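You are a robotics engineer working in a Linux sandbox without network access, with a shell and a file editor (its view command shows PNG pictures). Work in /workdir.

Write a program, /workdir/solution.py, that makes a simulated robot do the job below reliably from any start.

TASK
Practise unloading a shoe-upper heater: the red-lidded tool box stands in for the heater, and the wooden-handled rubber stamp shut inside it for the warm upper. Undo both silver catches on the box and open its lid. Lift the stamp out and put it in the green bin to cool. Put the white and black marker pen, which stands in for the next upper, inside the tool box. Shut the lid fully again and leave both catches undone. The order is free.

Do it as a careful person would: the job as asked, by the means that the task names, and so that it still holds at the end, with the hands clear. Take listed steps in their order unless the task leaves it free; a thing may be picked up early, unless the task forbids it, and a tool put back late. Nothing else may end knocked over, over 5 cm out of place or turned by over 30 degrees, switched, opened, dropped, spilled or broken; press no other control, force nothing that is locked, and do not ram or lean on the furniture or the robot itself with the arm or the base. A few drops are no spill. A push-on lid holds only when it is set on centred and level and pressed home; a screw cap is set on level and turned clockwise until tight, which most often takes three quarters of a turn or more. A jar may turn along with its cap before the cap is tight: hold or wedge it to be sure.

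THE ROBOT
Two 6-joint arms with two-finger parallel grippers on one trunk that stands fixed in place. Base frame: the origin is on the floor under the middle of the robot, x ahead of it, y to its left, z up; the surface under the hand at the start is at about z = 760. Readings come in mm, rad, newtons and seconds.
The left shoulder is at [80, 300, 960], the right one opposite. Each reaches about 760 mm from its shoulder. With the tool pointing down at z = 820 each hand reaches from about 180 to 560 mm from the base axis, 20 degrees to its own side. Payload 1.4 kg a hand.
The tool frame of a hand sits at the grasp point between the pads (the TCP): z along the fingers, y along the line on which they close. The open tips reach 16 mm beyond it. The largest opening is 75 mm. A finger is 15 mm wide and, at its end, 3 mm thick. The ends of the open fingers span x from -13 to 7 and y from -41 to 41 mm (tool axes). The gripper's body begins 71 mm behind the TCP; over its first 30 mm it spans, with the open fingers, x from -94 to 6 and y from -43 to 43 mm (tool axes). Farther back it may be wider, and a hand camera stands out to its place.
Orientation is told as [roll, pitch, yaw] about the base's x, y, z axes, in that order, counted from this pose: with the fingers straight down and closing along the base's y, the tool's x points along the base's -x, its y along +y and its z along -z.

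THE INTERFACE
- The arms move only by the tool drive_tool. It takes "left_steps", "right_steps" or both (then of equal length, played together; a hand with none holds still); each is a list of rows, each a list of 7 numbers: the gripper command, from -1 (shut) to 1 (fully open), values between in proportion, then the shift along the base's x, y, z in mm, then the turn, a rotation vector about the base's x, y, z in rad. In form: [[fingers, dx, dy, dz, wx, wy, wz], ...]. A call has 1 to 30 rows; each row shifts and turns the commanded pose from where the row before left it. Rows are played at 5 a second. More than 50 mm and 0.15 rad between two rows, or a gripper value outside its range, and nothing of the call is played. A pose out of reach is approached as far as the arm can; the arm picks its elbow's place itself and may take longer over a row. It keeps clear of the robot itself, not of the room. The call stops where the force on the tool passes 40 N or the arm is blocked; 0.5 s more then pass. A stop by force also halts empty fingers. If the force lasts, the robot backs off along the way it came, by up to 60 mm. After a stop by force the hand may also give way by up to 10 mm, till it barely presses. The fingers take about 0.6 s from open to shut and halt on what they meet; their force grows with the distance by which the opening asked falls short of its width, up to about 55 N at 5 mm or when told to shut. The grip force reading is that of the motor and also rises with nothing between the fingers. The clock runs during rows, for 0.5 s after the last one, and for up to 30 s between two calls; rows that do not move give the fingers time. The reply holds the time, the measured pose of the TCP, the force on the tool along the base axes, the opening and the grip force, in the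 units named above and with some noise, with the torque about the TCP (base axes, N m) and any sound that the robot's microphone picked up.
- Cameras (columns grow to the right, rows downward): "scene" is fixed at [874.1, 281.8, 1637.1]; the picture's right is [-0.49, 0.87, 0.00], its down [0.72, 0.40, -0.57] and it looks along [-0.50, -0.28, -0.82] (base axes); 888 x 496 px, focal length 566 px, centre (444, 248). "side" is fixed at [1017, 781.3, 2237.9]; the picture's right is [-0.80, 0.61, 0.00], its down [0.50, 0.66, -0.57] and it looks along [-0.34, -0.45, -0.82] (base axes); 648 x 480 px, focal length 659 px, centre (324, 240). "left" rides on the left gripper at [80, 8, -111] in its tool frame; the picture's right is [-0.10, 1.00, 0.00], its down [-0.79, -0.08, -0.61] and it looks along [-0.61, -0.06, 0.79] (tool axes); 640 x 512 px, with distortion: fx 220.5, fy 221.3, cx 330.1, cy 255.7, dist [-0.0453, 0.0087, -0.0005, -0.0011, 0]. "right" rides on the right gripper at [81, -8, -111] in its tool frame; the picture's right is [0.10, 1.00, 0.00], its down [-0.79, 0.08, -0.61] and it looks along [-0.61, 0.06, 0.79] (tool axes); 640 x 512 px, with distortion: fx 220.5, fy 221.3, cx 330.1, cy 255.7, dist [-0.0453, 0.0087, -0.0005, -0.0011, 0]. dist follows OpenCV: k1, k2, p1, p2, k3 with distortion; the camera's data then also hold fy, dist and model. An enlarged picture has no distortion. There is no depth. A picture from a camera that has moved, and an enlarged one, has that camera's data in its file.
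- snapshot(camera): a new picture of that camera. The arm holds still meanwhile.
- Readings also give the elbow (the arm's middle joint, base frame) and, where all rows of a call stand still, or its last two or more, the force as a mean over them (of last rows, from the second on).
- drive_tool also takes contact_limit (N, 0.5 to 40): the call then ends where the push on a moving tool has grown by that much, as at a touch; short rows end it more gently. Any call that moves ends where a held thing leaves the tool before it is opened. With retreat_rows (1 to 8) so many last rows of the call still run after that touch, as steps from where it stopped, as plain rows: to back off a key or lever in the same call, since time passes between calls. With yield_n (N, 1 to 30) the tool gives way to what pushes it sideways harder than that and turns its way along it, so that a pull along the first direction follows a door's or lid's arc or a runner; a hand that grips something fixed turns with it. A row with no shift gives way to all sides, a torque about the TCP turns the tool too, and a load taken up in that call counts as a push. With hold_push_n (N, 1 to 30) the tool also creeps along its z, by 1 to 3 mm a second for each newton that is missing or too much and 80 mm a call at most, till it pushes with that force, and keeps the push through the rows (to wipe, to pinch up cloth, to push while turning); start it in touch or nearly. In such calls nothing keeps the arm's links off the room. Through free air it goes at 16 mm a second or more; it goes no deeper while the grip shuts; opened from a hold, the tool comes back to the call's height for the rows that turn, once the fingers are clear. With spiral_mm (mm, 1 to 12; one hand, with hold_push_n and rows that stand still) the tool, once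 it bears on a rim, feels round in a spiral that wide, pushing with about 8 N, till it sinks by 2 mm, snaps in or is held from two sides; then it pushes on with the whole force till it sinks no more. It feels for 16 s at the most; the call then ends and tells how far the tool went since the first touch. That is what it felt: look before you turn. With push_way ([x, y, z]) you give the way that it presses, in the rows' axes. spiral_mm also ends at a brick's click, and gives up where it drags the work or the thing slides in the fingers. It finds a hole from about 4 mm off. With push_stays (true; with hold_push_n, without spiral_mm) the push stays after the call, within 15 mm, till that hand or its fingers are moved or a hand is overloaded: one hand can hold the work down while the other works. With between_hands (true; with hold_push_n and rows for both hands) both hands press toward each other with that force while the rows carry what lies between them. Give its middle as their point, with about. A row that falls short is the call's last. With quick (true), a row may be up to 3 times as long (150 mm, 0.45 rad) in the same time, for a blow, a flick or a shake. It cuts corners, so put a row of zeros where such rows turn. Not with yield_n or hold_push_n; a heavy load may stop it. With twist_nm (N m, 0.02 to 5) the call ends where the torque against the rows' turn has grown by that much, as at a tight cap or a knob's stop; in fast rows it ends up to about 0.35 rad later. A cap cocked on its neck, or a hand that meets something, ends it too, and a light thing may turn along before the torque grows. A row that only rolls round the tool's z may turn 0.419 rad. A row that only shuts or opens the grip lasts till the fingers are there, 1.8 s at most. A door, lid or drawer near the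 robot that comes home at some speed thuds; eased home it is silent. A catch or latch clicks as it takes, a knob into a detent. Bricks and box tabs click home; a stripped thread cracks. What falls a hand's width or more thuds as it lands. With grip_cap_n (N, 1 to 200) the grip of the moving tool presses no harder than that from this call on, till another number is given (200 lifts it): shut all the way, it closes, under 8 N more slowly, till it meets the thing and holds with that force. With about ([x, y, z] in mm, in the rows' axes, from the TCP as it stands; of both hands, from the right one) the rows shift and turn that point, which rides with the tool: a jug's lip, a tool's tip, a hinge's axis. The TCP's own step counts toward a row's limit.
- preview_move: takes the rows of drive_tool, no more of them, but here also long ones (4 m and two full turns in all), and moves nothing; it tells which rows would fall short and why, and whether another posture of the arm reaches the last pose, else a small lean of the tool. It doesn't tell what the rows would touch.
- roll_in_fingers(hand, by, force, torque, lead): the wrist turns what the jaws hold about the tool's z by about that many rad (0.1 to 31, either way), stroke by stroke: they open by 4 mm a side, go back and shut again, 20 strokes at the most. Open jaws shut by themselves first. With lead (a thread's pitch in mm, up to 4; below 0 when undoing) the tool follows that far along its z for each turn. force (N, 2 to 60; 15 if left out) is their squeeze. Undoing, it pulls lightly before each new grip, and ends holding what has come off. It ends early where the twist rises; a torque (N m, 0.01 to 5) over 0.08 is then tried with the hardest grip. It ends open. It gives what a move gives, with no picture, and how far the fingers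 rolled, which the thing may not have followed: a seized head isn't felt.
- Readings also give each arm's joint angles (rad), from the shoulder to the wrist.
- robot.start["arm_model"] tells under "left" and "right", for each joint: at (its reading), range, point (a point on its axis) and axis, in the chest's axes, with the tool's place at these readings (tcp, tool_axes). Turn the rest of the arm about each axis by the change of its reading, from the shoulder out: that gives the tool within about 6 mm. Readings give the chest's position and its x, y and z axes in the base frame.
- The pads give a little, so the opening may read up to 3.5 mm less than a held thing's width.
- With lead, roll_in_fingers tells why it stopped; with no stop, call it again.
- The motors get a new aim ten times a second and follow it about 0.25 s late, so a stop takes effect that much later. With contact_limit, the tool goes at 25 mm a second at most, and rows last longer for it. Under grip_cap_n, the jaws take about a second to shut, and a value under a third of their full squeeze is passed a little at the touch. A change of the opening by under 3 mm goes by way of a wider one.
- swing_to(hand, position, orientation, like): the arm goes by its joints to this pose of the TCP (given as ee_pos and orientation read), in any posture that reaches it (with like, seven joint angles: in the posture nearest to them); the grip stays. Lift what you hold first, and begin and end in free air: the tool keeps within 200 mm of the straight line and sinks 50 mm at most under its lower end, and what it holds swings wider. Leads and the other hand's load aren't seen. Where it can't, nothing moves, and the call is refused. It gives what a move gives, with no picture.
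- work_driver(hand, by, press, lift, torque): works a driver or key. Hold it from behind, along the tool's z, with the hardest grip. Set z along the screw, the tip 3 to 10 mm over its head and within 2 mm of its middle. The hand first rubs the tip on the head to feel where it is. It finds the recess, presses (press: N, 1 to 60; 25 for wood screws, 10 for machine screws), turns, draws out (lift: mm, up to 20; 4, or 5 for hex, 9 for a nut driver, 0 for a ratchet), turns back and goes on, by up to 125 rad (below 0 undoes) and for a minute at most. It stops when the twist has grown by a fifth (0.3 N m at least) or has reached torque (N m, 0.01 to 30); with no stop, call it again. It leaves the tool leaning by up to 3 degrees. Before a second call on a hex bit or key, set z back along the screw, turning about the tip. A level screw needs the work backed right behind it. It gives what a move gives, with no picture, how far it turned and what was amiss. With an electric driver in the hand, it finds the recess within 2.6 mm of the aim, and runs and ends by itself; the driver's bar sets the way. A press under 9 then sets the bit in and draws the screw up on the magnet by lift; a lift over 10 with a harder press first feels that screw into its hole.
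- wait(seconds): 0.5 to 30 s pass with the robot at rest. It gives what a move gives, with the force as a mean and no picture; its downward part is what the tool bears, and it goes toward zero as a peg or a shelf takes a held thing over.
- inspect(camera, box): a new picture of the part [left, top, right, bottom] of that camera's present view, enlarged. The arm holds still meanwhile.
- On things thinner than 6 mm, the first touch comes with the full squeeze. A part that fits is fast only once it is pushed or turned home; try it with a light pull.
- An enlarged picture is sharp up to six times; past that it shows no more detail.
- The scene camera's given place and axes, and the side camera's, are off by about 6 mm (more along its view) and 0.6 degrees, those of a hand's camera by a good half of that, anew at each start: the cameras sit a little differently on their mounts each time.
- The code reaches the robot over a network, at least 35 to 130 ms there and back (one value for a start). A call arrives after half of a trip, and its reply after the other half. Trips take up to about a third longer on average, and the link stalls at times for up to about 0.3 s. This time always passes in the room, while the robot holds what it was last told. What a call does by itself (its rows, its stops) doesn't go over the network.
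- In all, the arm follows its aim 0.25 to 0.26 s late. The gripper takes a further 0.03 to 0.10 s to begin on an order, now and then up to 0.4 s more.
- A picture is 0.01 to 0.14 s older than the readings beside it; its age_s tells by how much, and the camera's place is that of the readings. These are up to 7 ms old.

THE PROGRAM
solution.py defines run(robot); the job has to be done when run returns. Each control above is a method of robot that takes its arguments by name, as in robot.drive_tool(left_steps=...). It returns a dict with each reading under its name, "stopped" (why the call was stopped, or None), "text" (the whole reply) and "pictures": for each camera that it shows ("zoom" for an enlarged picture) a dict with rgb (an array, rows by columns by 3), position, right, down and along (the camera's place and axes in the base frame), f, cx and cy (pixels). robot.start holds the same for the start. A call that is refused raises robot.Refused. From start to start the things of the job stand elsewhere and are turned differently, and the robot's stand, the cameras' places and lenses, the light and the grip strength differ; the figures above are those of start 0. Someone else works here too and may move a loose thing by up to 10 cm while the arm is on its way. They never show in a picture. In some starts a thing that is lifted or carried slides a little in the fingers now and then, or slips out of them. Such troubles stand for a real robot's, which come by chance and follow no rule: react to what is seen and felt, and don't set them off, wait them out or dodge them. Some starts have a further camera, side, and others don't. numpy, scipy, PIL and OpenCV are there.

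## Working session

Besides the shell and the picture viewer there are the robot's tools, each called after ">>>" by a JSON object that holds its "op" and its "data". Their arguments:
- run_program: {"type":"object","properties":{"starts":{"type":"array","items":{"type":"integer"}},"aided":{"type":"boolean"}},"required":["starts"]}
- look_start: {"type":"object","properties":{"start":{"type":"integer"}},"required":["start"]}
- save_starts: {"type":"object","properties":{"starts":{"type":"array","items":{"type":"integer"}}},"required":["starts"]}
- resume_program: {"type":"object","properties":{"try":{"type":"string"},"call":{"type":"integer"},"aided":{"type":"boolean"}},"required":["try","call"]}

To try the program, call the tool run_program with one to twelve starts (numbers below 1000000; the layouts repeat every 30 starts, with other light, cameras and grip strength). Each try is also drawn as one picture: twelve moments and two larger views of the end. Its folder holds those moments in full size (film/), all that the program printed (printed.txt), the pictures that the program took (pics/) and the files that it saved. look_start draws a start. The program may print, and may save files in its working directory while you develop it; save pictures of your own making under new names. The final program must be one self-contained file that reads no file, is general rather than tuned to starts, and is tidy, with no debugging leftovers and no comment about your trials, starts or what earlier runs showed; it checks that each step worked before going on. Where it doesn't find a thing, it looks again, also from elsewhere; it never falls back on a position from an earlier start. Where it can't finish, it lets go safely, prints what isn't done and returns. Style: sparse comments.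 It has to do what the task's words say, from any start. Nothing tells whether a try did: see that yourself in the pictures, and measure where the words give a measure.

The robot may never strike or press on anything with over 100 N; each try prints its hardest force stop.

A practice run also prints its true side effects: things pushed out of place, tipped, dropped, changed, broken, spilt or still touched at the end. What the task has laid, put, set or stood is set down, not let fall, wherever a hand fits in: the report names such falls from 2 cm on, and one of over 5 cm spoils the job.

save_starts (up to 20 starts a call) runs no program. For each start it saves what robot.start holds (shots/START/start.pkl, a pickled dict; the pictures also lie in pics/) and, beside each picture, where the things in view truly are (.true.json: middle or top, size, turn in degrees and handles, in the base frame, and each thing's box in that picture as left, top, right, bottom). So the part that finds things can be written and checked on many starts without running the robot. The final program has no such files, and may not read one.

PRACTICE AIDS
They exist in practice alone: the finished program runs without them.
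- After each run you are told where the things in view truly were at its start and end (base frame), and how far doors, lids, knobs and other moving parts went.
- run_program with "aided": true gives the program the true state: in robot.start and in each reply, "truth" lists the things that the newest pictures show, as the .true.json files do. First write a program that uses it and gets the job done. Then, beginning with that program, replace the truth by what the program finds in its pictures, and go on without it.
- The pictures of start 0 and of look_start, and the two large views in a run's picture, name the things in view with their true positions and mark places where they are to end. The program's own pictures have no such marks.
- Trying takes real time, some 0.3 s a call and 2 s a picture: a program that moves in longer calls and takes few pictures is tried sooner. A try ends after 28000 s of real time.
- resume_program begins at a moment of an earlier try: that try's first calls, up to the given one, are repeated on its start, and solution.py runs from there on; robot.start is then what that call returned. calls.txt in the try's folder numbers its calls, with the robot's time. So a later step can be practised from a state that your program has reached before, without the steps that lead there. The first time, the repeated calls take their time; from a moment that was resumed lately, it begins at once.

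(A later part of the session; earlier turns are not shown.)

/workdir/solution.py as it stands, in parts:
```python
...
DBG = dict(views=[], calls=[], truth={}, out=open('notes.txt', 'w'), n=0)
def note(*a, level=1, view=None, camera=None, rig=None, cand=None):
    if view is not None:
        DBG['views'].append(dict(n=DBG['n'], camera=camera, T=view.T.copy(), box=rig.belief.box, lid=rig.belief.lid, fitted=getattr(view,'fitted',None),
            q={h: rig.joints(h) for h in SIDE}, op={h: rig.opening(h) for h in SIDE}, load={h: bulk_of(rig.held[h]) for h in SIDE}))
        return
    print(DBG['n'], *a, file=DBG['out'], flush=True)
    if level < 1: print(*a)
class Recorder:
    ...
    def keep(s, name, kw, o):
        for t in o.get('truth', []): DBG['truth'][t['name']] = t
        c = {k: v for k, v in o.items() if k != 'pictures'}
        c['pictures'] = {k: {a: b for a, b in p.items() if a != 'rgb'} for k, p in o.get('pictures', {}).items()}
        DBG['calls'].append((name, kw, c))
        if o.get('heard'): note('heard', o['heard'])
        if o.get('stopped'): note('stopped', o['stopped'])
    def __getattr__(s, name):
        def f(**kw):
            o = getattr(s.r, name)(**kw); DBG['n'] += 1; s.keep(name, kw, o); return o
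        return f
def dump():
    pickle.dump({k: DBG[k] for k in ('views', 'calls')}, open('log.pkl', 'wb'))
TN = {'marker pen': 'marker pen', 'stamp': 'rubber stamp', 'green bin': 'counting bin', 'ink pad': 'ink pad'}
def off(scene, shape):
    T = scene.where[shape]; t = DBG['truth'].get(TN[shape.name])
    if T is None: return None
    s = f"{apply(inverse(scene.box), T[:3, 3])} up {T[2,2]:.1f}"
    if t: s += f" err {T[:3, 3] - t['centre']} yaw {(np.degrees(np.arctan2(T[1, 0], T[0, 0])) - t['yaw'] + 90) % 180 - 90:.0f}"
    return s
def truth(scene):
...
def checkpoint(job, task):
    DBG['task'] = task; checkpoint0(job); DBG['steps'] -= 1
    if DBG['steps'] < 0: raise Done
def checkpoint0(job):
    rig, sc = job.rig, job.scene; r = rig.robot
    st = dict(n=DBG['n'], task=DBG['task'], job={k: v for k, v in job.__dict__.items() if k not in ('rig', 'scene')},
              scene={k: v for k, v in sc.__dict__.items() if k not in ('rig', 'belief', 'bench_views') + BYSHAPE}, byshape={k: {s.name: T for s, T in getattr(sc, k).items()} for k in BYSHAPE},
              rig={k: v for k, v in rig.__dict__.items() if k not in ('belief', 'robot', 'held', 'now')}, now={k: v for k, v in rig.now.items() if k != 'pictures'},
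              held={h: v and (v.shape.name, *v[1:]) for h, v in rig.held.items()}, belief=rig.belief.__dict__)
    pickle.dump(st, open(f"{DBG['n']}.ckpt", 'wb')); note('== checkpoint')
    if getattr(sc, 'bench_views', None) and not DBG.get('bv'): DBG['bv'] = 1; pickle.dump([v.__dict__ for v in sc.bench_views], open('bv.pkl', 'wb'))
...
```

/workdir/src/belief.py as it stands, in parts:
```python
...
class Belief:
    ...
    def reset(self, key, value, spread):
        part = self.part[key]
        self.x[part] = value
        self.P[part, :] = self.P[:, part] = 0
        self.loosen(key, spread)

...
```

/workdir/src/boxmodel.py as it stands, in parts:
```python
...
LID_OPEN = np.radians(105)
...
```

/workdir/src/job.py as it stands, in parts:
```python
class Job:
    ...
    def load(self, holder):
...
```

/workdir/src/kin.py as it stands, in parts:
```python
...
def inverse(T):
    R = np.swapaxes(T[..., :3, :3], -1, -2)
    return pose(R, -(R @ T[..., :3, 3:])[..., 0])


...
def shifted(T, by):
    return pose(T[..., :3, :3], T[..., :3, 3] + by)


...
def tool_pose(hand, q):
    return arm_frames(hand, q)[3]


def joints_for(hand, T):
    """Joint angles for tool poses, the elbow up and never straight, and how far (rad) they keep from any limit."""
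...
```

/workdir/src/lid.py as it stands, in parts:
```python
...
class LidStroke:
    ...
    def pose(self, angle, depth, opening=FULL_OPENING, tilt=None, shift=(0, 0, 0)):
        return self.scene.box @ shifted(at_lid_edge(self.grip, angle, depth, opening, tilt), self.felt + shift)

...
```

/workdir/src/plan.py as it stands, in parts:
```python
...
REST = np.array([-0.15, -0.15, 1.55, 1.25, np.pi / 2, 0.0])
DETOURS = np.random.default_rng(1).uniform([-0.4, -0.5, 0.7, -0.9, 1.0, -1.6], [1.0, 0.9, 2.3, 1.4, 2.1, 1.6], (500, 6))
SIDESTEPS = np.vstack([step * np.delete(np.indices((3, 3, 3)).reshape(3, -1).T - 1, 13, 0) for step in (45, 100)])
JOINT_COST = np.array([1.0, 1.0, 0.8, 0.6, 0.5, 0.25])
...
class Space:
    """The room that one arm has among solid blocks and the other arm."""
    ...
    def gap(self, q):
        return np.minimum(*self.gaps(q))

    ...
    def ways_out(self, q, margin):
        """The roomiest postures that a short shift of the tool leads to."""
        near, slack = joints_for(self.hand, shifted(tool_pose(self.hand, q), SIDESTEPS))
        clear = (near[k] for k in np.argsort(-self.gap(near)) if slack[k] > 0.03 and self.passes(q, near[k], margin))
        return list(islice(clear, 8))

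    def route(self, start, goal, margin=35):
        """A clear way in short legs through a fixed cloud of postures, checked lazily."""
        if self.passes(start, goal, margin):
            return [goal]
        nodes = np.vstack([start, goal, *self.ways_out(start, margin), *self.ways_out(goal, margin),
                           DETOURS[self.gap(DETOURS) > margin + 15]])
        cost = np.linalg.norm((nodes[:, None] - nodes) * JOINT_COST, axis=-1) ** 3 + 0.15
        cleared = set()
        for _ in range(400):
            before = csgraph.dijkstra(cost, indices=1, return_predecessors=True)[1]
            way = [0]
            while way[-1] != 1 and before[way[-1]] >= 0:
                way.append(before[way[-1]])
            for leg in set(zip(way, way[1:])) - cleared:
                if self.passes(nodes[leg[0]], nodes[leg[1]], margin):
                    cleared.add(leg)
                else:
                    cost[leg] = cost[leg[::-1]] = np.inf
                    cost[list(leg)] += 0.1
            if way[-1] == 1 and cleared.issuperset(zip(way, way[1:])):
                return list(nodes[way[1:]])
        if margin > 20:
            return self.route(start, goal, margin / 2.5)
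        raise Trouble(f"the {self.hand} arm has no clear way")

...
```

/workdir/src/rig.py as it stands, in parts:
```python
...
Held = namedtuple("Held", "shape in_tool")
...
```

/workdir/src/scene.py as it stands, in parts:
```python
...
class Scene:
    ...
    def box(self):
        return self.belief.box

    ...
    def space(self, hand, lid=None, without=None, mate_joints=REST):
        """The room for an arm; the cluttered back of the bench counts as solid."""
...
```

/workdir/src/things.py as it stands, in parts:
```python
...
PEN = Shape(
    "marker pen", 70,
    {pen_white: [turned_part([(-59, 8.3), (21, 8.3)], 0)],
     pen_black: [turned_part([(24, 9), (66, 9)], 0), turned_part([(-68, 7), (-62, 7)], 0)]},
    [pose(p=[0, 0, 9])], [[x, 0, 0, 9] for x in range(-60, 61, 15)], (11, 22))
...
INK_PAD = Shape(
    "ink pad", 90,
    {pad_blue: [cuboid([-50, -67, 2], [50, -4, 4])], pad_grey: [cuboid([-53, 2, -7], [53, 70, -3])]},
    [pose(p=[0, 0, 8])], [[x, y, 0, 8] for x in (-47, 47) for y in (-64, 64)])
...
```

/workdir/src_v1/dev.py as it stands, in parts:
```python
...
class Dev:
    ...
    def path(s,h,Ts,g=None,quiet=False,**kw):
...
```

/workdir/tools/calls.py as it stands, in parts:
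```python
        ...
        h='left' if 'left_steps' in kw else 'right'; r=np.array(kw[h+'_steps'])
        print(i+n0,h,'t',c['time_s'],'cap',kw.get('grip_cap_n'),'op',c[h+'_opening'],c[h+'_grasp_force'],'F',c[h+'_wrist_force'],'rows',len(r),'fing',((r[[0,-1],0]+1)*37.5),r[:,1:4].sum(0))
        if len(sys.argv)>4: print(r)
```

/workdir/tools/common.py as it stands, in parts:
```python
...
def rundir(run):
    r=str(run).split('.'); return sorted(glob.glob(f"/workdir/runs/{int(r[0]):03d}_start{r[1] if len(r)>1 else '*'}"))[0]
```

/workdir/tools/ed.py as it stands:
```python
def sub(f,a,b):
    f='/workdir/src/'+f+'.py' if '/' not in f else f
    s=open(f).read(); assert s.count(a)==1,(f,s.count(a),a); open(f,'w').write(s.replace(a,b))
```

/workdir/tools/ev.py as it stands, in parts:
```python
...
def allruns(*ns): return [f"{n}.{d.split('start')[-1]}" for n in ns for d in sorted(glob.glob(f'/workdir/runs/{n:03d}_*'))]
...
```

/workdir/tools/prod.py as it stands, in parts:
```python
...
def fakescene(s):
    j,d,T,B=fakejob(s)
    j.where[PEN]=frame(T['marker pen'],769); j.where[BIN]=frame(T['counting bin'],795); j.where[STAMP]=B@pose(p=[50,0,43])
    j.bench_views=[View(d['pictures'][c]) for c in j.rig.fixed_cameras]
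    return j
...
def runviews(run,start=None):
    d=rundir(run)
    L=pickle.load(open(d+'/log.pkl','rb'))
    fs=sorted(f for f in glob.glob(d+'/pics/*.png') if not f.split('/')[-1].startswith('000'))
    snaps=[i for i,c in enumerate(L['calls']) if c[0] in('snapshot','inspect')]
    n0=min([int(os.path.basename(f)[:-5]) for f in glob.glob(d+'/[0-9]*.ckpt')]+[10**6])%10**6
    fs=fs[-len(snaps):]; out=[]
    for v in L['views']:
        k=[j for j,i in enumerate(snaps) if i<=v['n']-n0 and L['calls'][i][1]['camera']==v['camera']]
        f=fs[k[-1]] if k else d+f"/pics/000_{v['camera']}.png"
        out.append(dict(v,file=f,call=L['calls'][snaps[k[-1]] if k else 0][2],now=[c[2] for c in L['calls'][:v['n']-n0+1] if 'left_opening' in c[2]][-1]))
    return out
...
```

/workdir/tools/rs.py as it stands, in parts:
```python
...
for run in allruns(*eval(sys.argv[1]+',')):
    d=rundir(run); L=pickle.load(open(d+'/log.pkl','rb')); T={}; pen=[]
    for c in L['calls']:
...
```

View /workdir/runs/046_start1051/film.png

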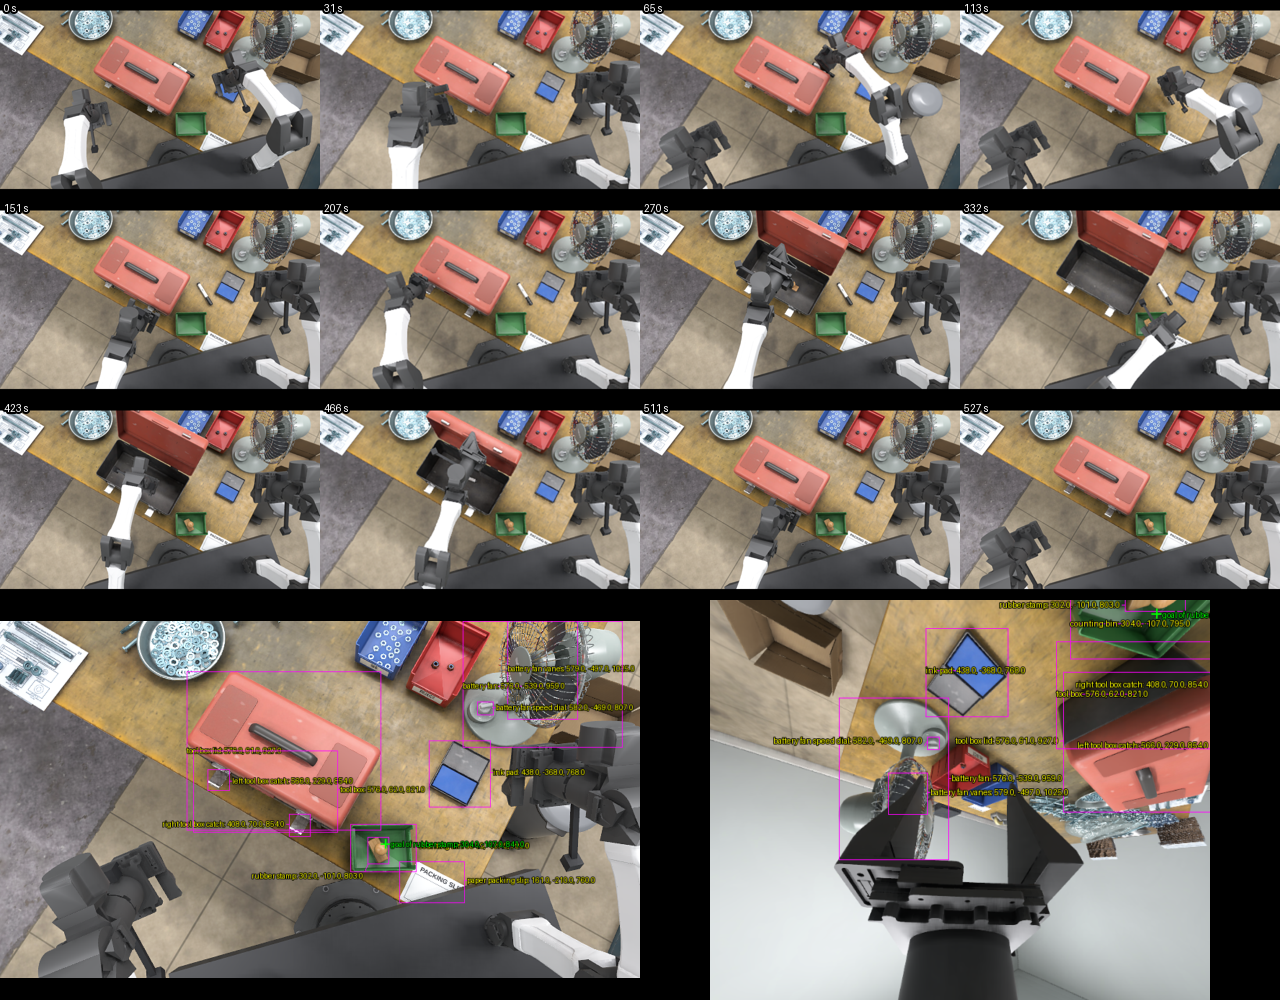

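```bash
cd /workdir/tools; cat > t16.py <<'E'
from prod import *
import time, prod
def setq(j,h,q): j.rig.now[h+'_joint angles']=np.insert(q,2,0)
N=[0]; p0=Space.passes; M=[0]
def ps(s,a,b,m): N[0]+=1; M[0]=m; return p0(s,a,b,m)
Space.passes=ps; R=[]; E=[]
if len(sys.argv)>1: prod.PEN_=float(sys.argv[1])
for s,P,h,q,it,g in sum((pickle.load(open(f,'rb')) for f in sorted(glob.glob('/tmp/routes*.pkl'))),[]):
    j=fakescene(s); j.where[INK_PAD]=j.box@pose(p=[400,205,8]); j.belief.reset('lid',LID_OPEN,[.002]); j.where[PEN]=P
    for k in (0,1):
        if k: setq(j,h,q); j.rig.held[h]=Held(PEN,it); j.where[PEN]=None; j.rig.now[h+'_opening']=17
        sp=j.space(h); N[0]=0; t=time.time(); a,b=(q,g) if k else (REST,q)
        try:
            w=np.array([a]+sp.route(a,b)); r=np.linalg.norm(np.diff(w,axis=0)*JOINT_COST,axis=1).sum()
            X=(inverse(j.box)@tool_pose(h,np.vstack([np.linspace(u,v,10) for u,v in zip(w,w[1:])]))@it)[:,:3,3]
            if k: E.append([X[:,0].max(),X[:,1].min(),X[:,2].max(),np.linalg.norm(np.diff(X,axis=0),axis=1).sum(),len(w)-1])
        except Trouble: r=np.nan
        R.append((N[0],M[0],time.time()-t,r))
R=np.array(R); print(len(R),np.isnan(R[:,3]).sum(),(R[:,1]<35).sum(),np.nanmean(R,0),np.nanmax(R,0)); print(np.percentile(E,[0,10,50,90,100],axis=0).T.round())
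E
python3 t16.py; cat > e3.py <<'E'
from ed import *
sub('plan','''        nodes = np.vstack([start, goal, *self.ways_out(start, margin), *self.ways_out(goal, margin),
                           DETOURS[self.gap(DETOURS) > margin + 15]])
        cost = np.linalg.norm((nodes[:, None] - nodes) * JOINT_COST, axis=-1) ** 3 + 0.15
''','''        straight = tool_pose(self.hand, np.linspace(start, goal, 7))[:, None]
        beside, slack = joints_for(self.hand, shifted(straight, 1.3 * SIDESTEPS).reshape(-1, 4, 4))
        cloud = np.vstack([beside[slack > 0.05], DETOURS])
        nodes = np.vstack([start, goal, *self.ways_out(start, margin), *self.ways_out(goal, margin),
                           cloud[self.gap(cloud) > margin + 10]])
        astray = np.linalg.norm((tool_pose(self.hand, nodes) - straight)[..., :3, 3], axis=-1).min(0)
        cost = np.linalg.norm((nodes[:, None] - nodes) * JOINT_COST, axis=-1) ** 3 + 0.15 + (astray / PEN_) ** 2
''')
E
python3 e3.py;  (OMP_NUM_THREADS=1 python3 t16.py 150 > /tmp/a1 & OMP_NUM_THREADS=1 python3 t16.py 250 > /tmp/a2; wait); cat /tmp/a1 /tmp/a2
```

```text
228 0 0 [72.07 35.    0.2   1.51] [701.    35.     1.98   2.8 ]
[[ 237.  322.  354.  431.  520.]
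 [-161.  -91.  -20.  -20.  -20.]
 [ 199.  231.  290.  375.  595.]
 [ 352.  486.  572.  812. 1195.]
 [   2.    3.    3.    4.    5.]]
228 6 13 [190.95  33.8    0.66   1.34] [1158.     35.      4.16    2.39]
[[ 223.  313.  347.  379.  459.]
 [-111.  -70.  -20.  -20.  -20.]
 [ 190.  190.  229.  276.  302.]
 [ 294.  368.  450.  573.  654.]
 [   2.    2.    3.    3.    3.]]
228 3 3 [134.13  34.72   0.44   1.36] [1212.     35.      4.01    2.7 ]
[[ 223.  314.  349.  406.  535.]
 [-141.  -70.  -20.  -20.  -20.]
 [ 190.  192.  248.  290.  320.]
 [ 280.  375.  465.  663.  865.]
 [   2.    2.    3.    3.    3.]]
```

```bash
cd /workdir/tools; cat > e3.py <<'E'
from ed import *
sub('plan','(astray / PEN_) ** 2','(astray / leeway) ** 2')
sub('plan','def route(self, start, goal, margin=35):','def route(self, start, goal, margin=35, leeway=150):')
sub('plan','return self.route(start, goal, margin / 2.5)','return self.route(start, goal, margin - 10, 3 * leeway)')
sub('plan','cost[list(leg)] += 0.1','cost[list(leg)] += PEN_')
sub('plan','range(400)','range(700)')
sub('plan','"""A clear way in short legs through a fixed cloud of postures, checked lazily."""','"""A clear way near the straight one, in short legs through a cloud of postures, checked lazily."""')
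E
python3 e3.py;  (OMP_NUM_THREADS=1 python3 t16.py 0.1 > /tmp/a1 & OMP_NUM_THREADS=1 python3 t16.py 0.3 > /tmp/a2; wait); cat /tmp/a1 /tmp/a2
```

```text
228 0 1 [170.04  34.96   0.55   1.38] [1395.     35.      4.77    2.71]
[[ 223.  312.  349.  387.  508.]
 [-122.  -70.  -20.  -20.  -20.]
 [ 190.  190.  232.  283.  302.]
 [ 294.  369.  464.  650.  971.]
 [   2.    2.    3.    3.    4.]]
228 0 0 [132.89  35.     0.41   1.39] [689.    35.     2.27   2.71]
[[ 223.  318.  352.  415.  508.]
 [-141.  -70.  -20.  -20.  -20.]
 [ 190.  191.  232.  278.  294.]
 [ 305.  365.  468.  659.  904.]
 [   2.    2.    3.    3.    3.]]
```

```bash
cd /workdir; sed -i 's/+= PEN_/+= 0.15/' src/plan.py; grep -l "seek stamp" runs/*/notes.txt; echo; grep -c "held thing left" runs/0[34]*/printed.txt | grep -v ":0"; ls -d runs/0[34]* | wc -l; for f in $(grep -l "TROUBLE.*held thing left" runs/0[34]*/notes.txt); do echo $f; grep -B3 "TROUBLE.*held thing left" $f | cut -c1-80 | grep -v "^--\|fit n" | head -8; done 2>/dev/null | head -90
```

```text
runs/027_start2/notes.txt
runs/027_start3/notes.txt
runs/027_start4/notes.txt
runs/027_start5/notes.txt
runs/027_start7/notes.txt
runs/027_start8/notes.txt
runs/032_start10/notes.txt
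runs/032_start11/notes.txt
runs/032_start12/notes.txt
runs/032_start13/notes.txt
runs/032_start14/notes.txt
runs/032_start6/notes.txt
runs/032_start7/notes.txt
runs/032_start9/notes.txt
runs/034_start15/notes.txt
runs/034_start16/notes.txt
runs/034_start17/notes.txt
runs/034_start18/notes.txt
runs/034_start20/notes.txt
runs/034_start27/notes.txt
runs/035_start19/notes.txt
runs/035_start21/notes.txt
runs/035_start22/notes.txt
runs/035_start23/notes.txt
runs/035_start26/notes.txt
runs/035_start28/notes.txt
runs/035_start57/notes.txt
runs/036_start0/notes.txt
runs/036_start24/notes.txt
runs/036_start25/notes.txt
runs/036_start26/notes.txt
runs/036_start27/notes.txt
runs/036_start29/notes.txt
runs/036_start87/notes.txt
runs/039_start24/notes.txt
runs/039_start28/notes.txt
runs/039_start48/notes.txt
runs/040_start117/notes.txt
runs/040_start24/notes.txt
runs/040_start34/notes.txt
runs/040_start39/notes.txt
runs/040_start47/notes.txt
runs/040_start54/notes.txt
runs/041_start24/notes.txt
runs/041_start27/notes.txt
runs/041_start34/notes.txt
runs/041_start39/notes.txt
runs/041_start54/notes.txt
runs/041_start6/notes.txt
runs/043_start177/notes.txt
runs/043_start54/notes.txt
runs/043_start61/notes.txt
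runs/043_start62/notes.txt
runs/043_start63/notes.txt
runs/043_start65/notes.txt
runs/043_start68/notes.txt
runs/043_start73/notes.txt
runs/045_start1020/notes.txt
runs/046_start1050/notes.txt
runs/046_start1051/notes.txt
runs/046_start1052/notes.txt
runs/046_start1054/notes.txt
runs/046_start1063/notes.txt
runs/046_start1068/notes.txt
runs/046_start1077/notes.txt
runs/046_start1078/notes.txt

runs/034_start27/printed.txt:1
runs/035_start57/printed.txt:1
runs/036_start24/printed.txt:1
runs/036_start27/printed.txt:1
runs/040_start39/printed.txt:1
runs/043_start61/printed.txt:1
runs/044_start1032/printed.txt:1
runs/044_start1034/printed.txt:1
runs/045_start1020/printed.txt:2
76
runs/034_start27/notes.txt
23    settle 0 1.4
24 handle 21.6 [-1.9 -0.9 -1.1]
25 stopped stopped in row 6 (left hand): the held thing left the tool; the comma
25 TROUBLE the left arm was stopped: stopped in row 6 (left hand): the held thin
runs/035_start57/notes.txt
72 place_box [3, 3, 0.012] box [569.9 122.4] -90.8 true [562.  122.8] -91.0 [0.0
72 TROUBLE the left arm was stopped: stopped in row 5 (left hand): the held thin
runs/036_start24/notes.txt
235 place_box [3, 3, 0.012] box [582.9  -9.4] -134.9 true [575.  -9.] -135.0 [80
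235 TROUBLE the right arm was stopped: stopped in row 3 (right hand): the held t
runs/036_start27/notes.txt
60 down [2.  0.4 2.1]
61 gripped 16.7 [-0.3 -0.6 -1.5]
62 stopped stopped in row 10 (right hand): the held thing left the tool; the com
62 TROUBLE the right arm was stopped: stopped in row 10 (right hand): the held t
runs/040_start39/notes.txt
176 down [-0.9 -1.  -1.4]
177 gripped 16.6 [-2.3  0.5 -1.4]
178 stopped stopped in row 10 (right hand): the held thing left the tool; the co
179 TROUBLE stopped in row 10 (right hand): the held thing left the tool; the co
runs/043_start61/notes.txt
205 down [-0.5  0.3  0.8]
206 gripped 16.9 [ 0.7 -0.9  0.9]
207 stopped stopped in row 9 (right hand): the held thing left the tool; the com
208 TROUBLE stopped in row 9 (right hand): the held thing left the tool; the com
runs/045_start1020/notes.txt
165 down [ 0.3 -0.1 -0.1]
166 gripped 18.7 [ 1.  -0.5 -0.1]
167 stopped stopped in row 9 (right hand): the held thing left the tool; the com
168 TROUBLE stopped in row 9 (right hand): the held thing left the tool; the com
186 down [ 0.3 -0.2 -0.6]
187 gripped 16.7 [ 0.3 -0.2 -0.9]
188 stopped stopped in row 10 (right hand): the held thing left the tool; the co
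189 TROUBLE stopped in row 10 (right hand): the held thing left the tool; the co
```

```bash
cd /workdir/tools; cat > sl.py <<'E'
from ev import *
import re
for run in allruns(*eval(sys.argv[1]+',')):
    d=rundir(run)
    try: L=pickle.load(open(d+'/log.pkl','rb'))
    except Exception: continue
    N=open(d+'/notes.txt').read().split('\n'); n0=min([int(os.path.basename(f)[:-5]) for f in glob.glob(d+'/[0-9]*.ckpt')]+[10**6])%10**6
    for i,l in enumerate(N):
        if ' gripped ' in l:
            n=int(l.split()[0])-n0; g=[x for x in N[:i] if ' grasp ' in x][-1]; h='left' if 'left' in g else 'right'
            c=L['calls'][n][2]; c1=L['calls'][n+1]
            if c[h+'_opening']>22 or c[h+'_opening']<10: continue
            print(run,n,h[0],'open',c[h+'_opening'],c1[2][h+'_opening'],'F',c[h+'_grasp_force'],c1[2][h+'_grasp_force'],'rows',len(c1[1][h+'_steps']),re.sub(r'\s+',' ',g.split(h)[1]).split('y')[0][6:],(c1[2]['stopped'] or '')[10:18],c1[2].get('heard') or '')
E
python3 sl.py 34,35,36,39,40,41,43,45,46
```

```text
34.15 137 r open 15.8 15.8 F 33.0 33.7 rows 6 [-16.9 -0. 27.1] z [-6.6 -0.3 -7.5]   
34.16 141 r open 17.1 16.8 F 33.6 34.2 rows 7  [-20.7 0. 19.1] z [-3.8 0.2 -9.3]   
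34.17 141 r open 16.8 16.8 F 32.1 31.6 rows 7  [-20.7 0. 18.2] z [-2.5 2.5 -9.4]   
34.18 37 r open 19.1 19.1 F 32.3 32.0 rows 7  [-19.1 0. 21.2] z [-2.2 4.5 -8.7]   
34.18 178 r open 16.7 16.7 F 34.4 34.2 rows 7 [-20.7 0. 17.2] z [-2.7 2.1 -9.4]   
34.20 143 r open 15.6 15.6 F 36.1 36.2 rows 7  [-20.7 0. 19.1] z [-3.5 1.3 -9.3]   
34.27 306 r open 19.3 19.3 F 32.4 32.4 rows 9  [-34.5 0. 45.1] z [-5.4 4.8 -6.9]   
34.27 401 r open 19.3 19.3 F 30.7 31.2 rows 9  [-34.5 0. 43. ] z [-2.4 6.3 -7.4]   
35.19 34 r open 15.9 15.6 F 31.3 31.4 rows 7  [-20.7 0. 18.2] z [-3.1 1.6 -9.4]   
35.19 176 r open 15.6 15.6 F 31.6 30.5 rows 7  [-20.7 0. 19.1] z [-3.6 -1.1 -9.3]   
35.21 141 r open 15.6 15.6 F 32.5 32.5 rows 7 [-19.1 0. 22.3] z [-5. 0.3 -8.6]   
35.22 135 r open 19.1 19.1 F 33.2 33.7 rows 8  [-32.2 0. 38.8] z [-6.4 0.4 -7.6]   
35.23 133 r open 18.6 18.6 F 31.1 30.9 rows 7  [21.7 -0. 7. ] z [-2. 1.4 -9.7]   
35.26 136 r open 15.8 15.8 F 32.0 31.7 rows 7 [-20.7 0. 18.2] z [-3.5 0.6 -9.4]   
35.28 32 r open 18.7 18.6 F 31.2 31.4 rows 7  [-20.7 0. 17.2] z [-1.2 3.2 -9.4]   
35.28 166 r open 16.9 16.9 F 31.1 31.3 rows 7  [-20.7 0. 17.2] z [-2. 2.8 -9.4]   
36.0 142 r open 19.2 19.2 F 32.3 32.5 rows 9  [-43.1 0. 53.8] z [-7.1 -0.3 -7.1]   
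36.24 179 r open 15.7 15.7 F 31.0 30.5 rows 8  [-16.9 0. 24.7] z [-5.4 3.5 -7.7]   
36.25 140 r open 19.0 19.0 F 34.4 34.2 rows 6 [21.7 0. 6.4] z [-0.3 2.1 -9.8]   
36.26 139 r open 15.8 15.8 F 33.0 32.6 rows 7  [-21.7 0. 14.1] z [-2.1 -0.4 -9.8]   
36.27 61 r open 16.7 0.5 F 32.4 19.9 rows 10  [-29.7 0. 45.3] z [-5.4 5.2 -6.6]   row 10  
36.27 223 r open 16.7 16.7 F 32.5 32.5 rows 9  [-36.8 0. 49.3] z [-5.1 5. -7. ]   
36.29 136 r open 16.7 16.7 F 32.3 32.4 rows 10  [-36.8 0. 54.7] z [-7.9 0.4 -6.1]   
36.87 48 r open 16.8 16.7 F 31.1 31.2 rows 9  [-36.8 0. 52.4] z [-5.5 5. -6.6]   
36.87 211 r open 17.9 17.9 F 32.3 32.1 rows 7  [20.7 -0. 17.8] z [-3.1 1.9 -9.3]   
39.24 171 r open 15.7 15.6 F 30.8 31.0 rows 11  [-16.9 0. 24.7] z [-5.3 3.7 -7.7]   
39.28 41 r open 18.4 18.4 F 31.1 31.0 rows 10 [-19.1 0. 22.7] z [-2.6 4.4 -8.6]   
39.28 191 r open 17.9 17.9 F 31.5 31.5 rows 10 [-20.7 0. 17.2] z [-2.1 2.7 -9.4]   
39.34 336 r open 15.8 15.9 F 32.3 32.1 rows 12  [20.7 -0. 20.2] z [-1.8 4.3 -8.8]   
39.48 42 r open 18.9 18.9 F 30.9 31.2 rows 10 [-19.1 0. 21.2] z [-2.8 4.1 -8.7]   
39.48 209 r open 15.6 15.6 F 33.4 33.6 rows 10  [20.7 -0. 2.1] z [-3. 1.7 -9.4]   
40.117 59 r open 16.6 16.6 F 32.7 32.2 rows 15  [-36.8 0. 49.3] z [-2.3 6.7 -7. ]   
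40.117 235 r open 15.8 15.8 F 33.5 33.5 rows 10 [-0. -0. 12.5] z [-1.3 7. -7. ]   
40.24 226 r open 15.6 15.6 F 31.4 30.7 rows 11  [-16.9 0. 24.7] z [-5.3 3.6 -7.7]   
40.34 171 r open 15.8 15.8 F 33.0 32.7 rows 11  [20.7 -0. 20.2] z [-1.9 4.3 -8.8]   
40.39 177 r open 16.6 0.1 F 31.1 12.6 rows 10  [-21.7 0. 12.8] z [-1.7 -0.2 -9.8]   row 10  
40.39 458 r open 16.6 16.6 F 31.6 31.5 rows 10 [-22. 0. 8.] z [ 0. 0. -10.]   
40.47 161 r open 15.7 15.7 F 32.2 31.9 rows 11  [-19.1 0. 21.2] z [-2.6 4.3 -8.7]   
40.54 365 r open 15.5 15.5 F 30.9 30.4 rows 11  [-16.9 -0. 26.4] z [-6. 2.5 -7.6]   
41.24 171 r open 15.6 15.6 F 29.9 29.8 rows 11  [-32.2 0. 37.6] z [-5.4 3.5 -7.7]   
41.27 59 r open 16.9 16.8 F 32.2 32.9 rows 14  [-36.8 0. 52.4] z [-5.4 5.1 -6.6]   
41.27 282 r open 15.3 15.3 F 34.2 34.1 rows 10 [-0. -0. 12.5] z [-1.3 7. -7. ]   
41.34 163 r open 16.0 15.9 F 31.0 31.1 rows 13  [-16.9 0. 29.3] z [-4.9 4.9 -7.2]   
41.39 162 r open 16.9 16.9 F 30.9 31.1 rows 9  [-21.7 0. 12.8] z [-1.7 -0.2 -9.8]   
41.54 202 r open 15.5 15.5 F 30.2 29.6 rows 11  [-16.9 0. 24.7] z [-5.4 3.5 -7.7]   
41.6 167 r open 19.3 19.3 F 32.6 32.9 rows 10 [22. 0. 8.] z [ 0. 0. -10.]   
43.177 60 r open 16.8 16.9 F 32.2 32.9 rows 14  [-36.8 0. 52.4] z [-5.4 5.2 -6.6]   
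43.177 234 r open 15.7 15.7 F 33.5 33.4 rows 11  [36.4 -0. -9.3] z [-4.1 3.1 -8.6]   
43.54 163 r open 15.5 15.4 F 31.3 31.5 rows 11  [-32.2 0. 37.6] z [-5.4 3.5 -7.7]   
43.61 42 r open 15.5 15.5 F 33.0 33.4 rows 10  [19.1 -0. 0.7] z [-5.1 -0.7 -8.6]   
43.61 206 r open 16.9 0.0 F 31.5 41.6 rows 9 [-20.7 0. 17.2] z [-2.3 2.5 -9.4]   row 9 ( 
43.61 228 r open 16.9 16.9 F 32.0 31.8 rows 10 [-22. 0. 8.] z [ 0. 0. -10.]   
43.62 41 r open 18.8 18.8 F 29.5 29.1 rows 10  [20.7 0. 3.5] z [-3.4 -1.1 -9.3]   
43.62 199 r open 15.9 15.9 F 29.9 30.1 rows 10  [-20.7 0. 17.2] z [-2.5 2.3 -9.4]   
43.63 172 r open 15.7 15.7 F 30.9 30.9 rows 10  [-20.7 0. 18.6] z [-3.2 1.7 -9.3]   
43.65 162 r open 15.8 15.8 F 35.3 35.4 rows 10  [-20.7 0. 18.6] z [-3.6 -0.2 -9.3]   
43.68 162 r open 16.6 16.6 F 33.3 33.3 rows 10 [-16.9 0. 26.4] z [-6.4 -0.9 -7.6]   
43.73 164 r open 15.6 15.6 F 32.4 32.9 rows 11  [-32.2 0. 39.3] z [-6.5 0.3 -7.6]   
45.1020 166 r open 18.7 0.1 F 32.0 42.1 rows 12  [-29.7 0. 40.4] z [-7.1 -0.3 -7.1]   row 9 ( 
45.1020 187 r open 16.7 0.0 F 32.4 13.2 rows 11  [-32.2 0. 37.6] z [-6.4 -0. -7.7]   row 10  
45.1020 207 r open 16.1 16.1 F 31.7 31.5 rows 10  [-19.1 0. 21.2] z [-5. -0.1 -8.7]   
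46.1050 43 r open 19.0 19.0 F 32.7 31.8 rows 11  [-16.9 0. 26.4] z [-6.4 -1.2 -7.6]   
46.1050 206 r open 16.4 16.4 F 32.1 33.2 rows 10  [-19.1 0. 21.2] z [-4.8 1.2 -8.7]   
46.1051 44 r open 15.4 15.4 F 33.5 32.6 rows 11  [19.1 -0. 0.7] z [-5.1 -0.6 -8.6]   
46.1051 201 r open 16.6 16.8 F 30.9 30.7 rows 9 [-20.7 0. 17.2] z [-2.9 1.8 -9.4]   
46.1052 43 r open 19.1 19.1 F 29.3 30.0 rows 10  [20.7 0. 3.5] z [-3.4 -1.1 -9.3]   
46.1052 198 r open 15.7 15.7 F 29.7 29.9 rows 10  [-21.7 0. 14.1] z [-2. 0.7 -9.8]   
46.1054 173 r open 16.1 15.7 F 31.9 31.5 rows 13  [-16.9 0. 29.3] z [-4.4 5.4 -7.2]   
46.1063 39 r open 16.1 16.1 F 32.4 31.6 rows 10  [-22. 0. 8.] z [ 0. 0. -10.]   
46.1063 196 r open 15.9 15.9 F 31.3 31.0 rows 10  [-22. 0. 8.] z [ 0. 0. -10.]   
46.1068 39 r open 16.4 16.4 F 35.3 34.5 rows 10 [-19.1 0. 22.7] z [-3.6 3.6 -8.6]   
46.1068 200 r open 18.9 18.9 F 34.2 34.7 rows 10 [-20.7 0. 17.2] z [-2.6 2.2 -9.4]   
46.1077 63 r open 16.8 16.8 F 31.8 31.7 rows 14  [-43.1 0. 58.8] z [-5.5 5.1 -6.6]   
46.1077 247 r open 15.6 15.6 F 33.5 33.6 rows 10  [19.1 -0. -0.8] z [-2.9 4.1 -8.7]   
46.1078 49 r open 16.7 16.7 F 31.4 30.8 rows 10 [-20.7 0. 17.2] z [-0.1 3.4 -9.4]   
46.1078 210 r open 15.6 15.6 F 30.7 29.4 rows 10 [-20.7 0. 17.2] z [-2. 2.7 -9.4]   
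```

```bash
cd /workdir; python3 - <<'E'
import sys; sys.path.insert(0,'tools')
from ed import *
sub('dbg','''        def f(**kw):
''','''        def f(**kw):
            job, drops = DBG.get('job'), DBG.get('drops')
            if name == 'drive_tool' and job and drops:
                h = 'left' if 'left_steps' in kw else 'right'; rows = kw[h + '_steps']; held = job.rig.held[h]
                if held and held.shape.name == drops[0][0] and len(rows) >= 7:
                    drops[0][1] -= 1
                    if drops[0][1] < 0:
                        k = int(len(rows) * drops.pop(0)[2]); note('TEST DROP', held.shape.name, k, len(rows))
                        for part in (rows[:k] + [[0.4] + [0] * 6] * 2, [[-1] + [0] * 6] * 4):
                            o = s.r.drive_tool(**{h + '_steps': part}); DBG['n'] += 1; s.keep(name, {h + '_steps': part}, o)
                        return dict(o, stopped='test: the held thing left the tool')
''')
sub('dbg','''    DBG['task'] = task; checkpoint0(job)''','''    DBG['job'] = job; DBG['task'] = task; checkpoint0(job)''')
E
sed -i "s/^    DBG\['lidpics'\] = .*/&\n    g = np.random.default_rng(int(abs(sum(robot.start['left_ee_pos'])) * 10)); DBG['drops'] = ${DROP:-0} and [['stamp', int(g.integers(2)), g.uniform(.35, .8)], ['marker pen', int(g.integers(1, 4)), g.uniform(.3, .9)]]/" mk.sh; sed -i "s/DBG\['drops'\] = 0 and/DBG['drops'] = \${DROP:-0} and/" mk.sh; cat mk.sh; DROP=1 ./mk.sh; tail -8 solution.py
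```

```text
#!/bin/bash
# mk.sh [folder n] ; env LID=1 for lid pictures
cd /workdir
if [ -n "$1" ]; then J="restore(robot, '$1', $2)"; else J="Job(Recorder(robot))"; fi
( for m in kin cam boxmodel coll belief rig plan things grasps scene lid carry job dbg; do cat src/$m.py; echo; echo; done
cat <<F
def run(robot):
    DBG['lidpics'] = ${LID:-0}; DBG['steps'] = ${STEPS:-999}
    g = np.random.default_rng(int(abs(sum(robot.start['left_ee_pos'])) * 10)); DBG['drops'] = ${DROP:-0} and [['stamp', int(g.integers(2)), g.uniform(.35, .8)], ['marker pen', int(g.integers(1, 4)), g.uniform(.3, .9)]]
    try: $J.work()
    except Done: pass
    finally: dump()
F
) > solution.py
python3 -c "import solution"


def run(robot):
    DBG['lidpics'] = 0; DBG['steps'] = 999
    g = np.random.default_rng(int(abs(sum(robot.start['left_ee_pos'])) * 10)); DBG['drops'] = 1 and [['stamp', int(g.integers(2)), g.uniform(.35, .8)], ['marker pen', int(g.integers(1, 4)), g.uniform(.3, .9)]]
    try: Job(Recorder(robot)).work()
    except Done: pass
    finally: dump()
```

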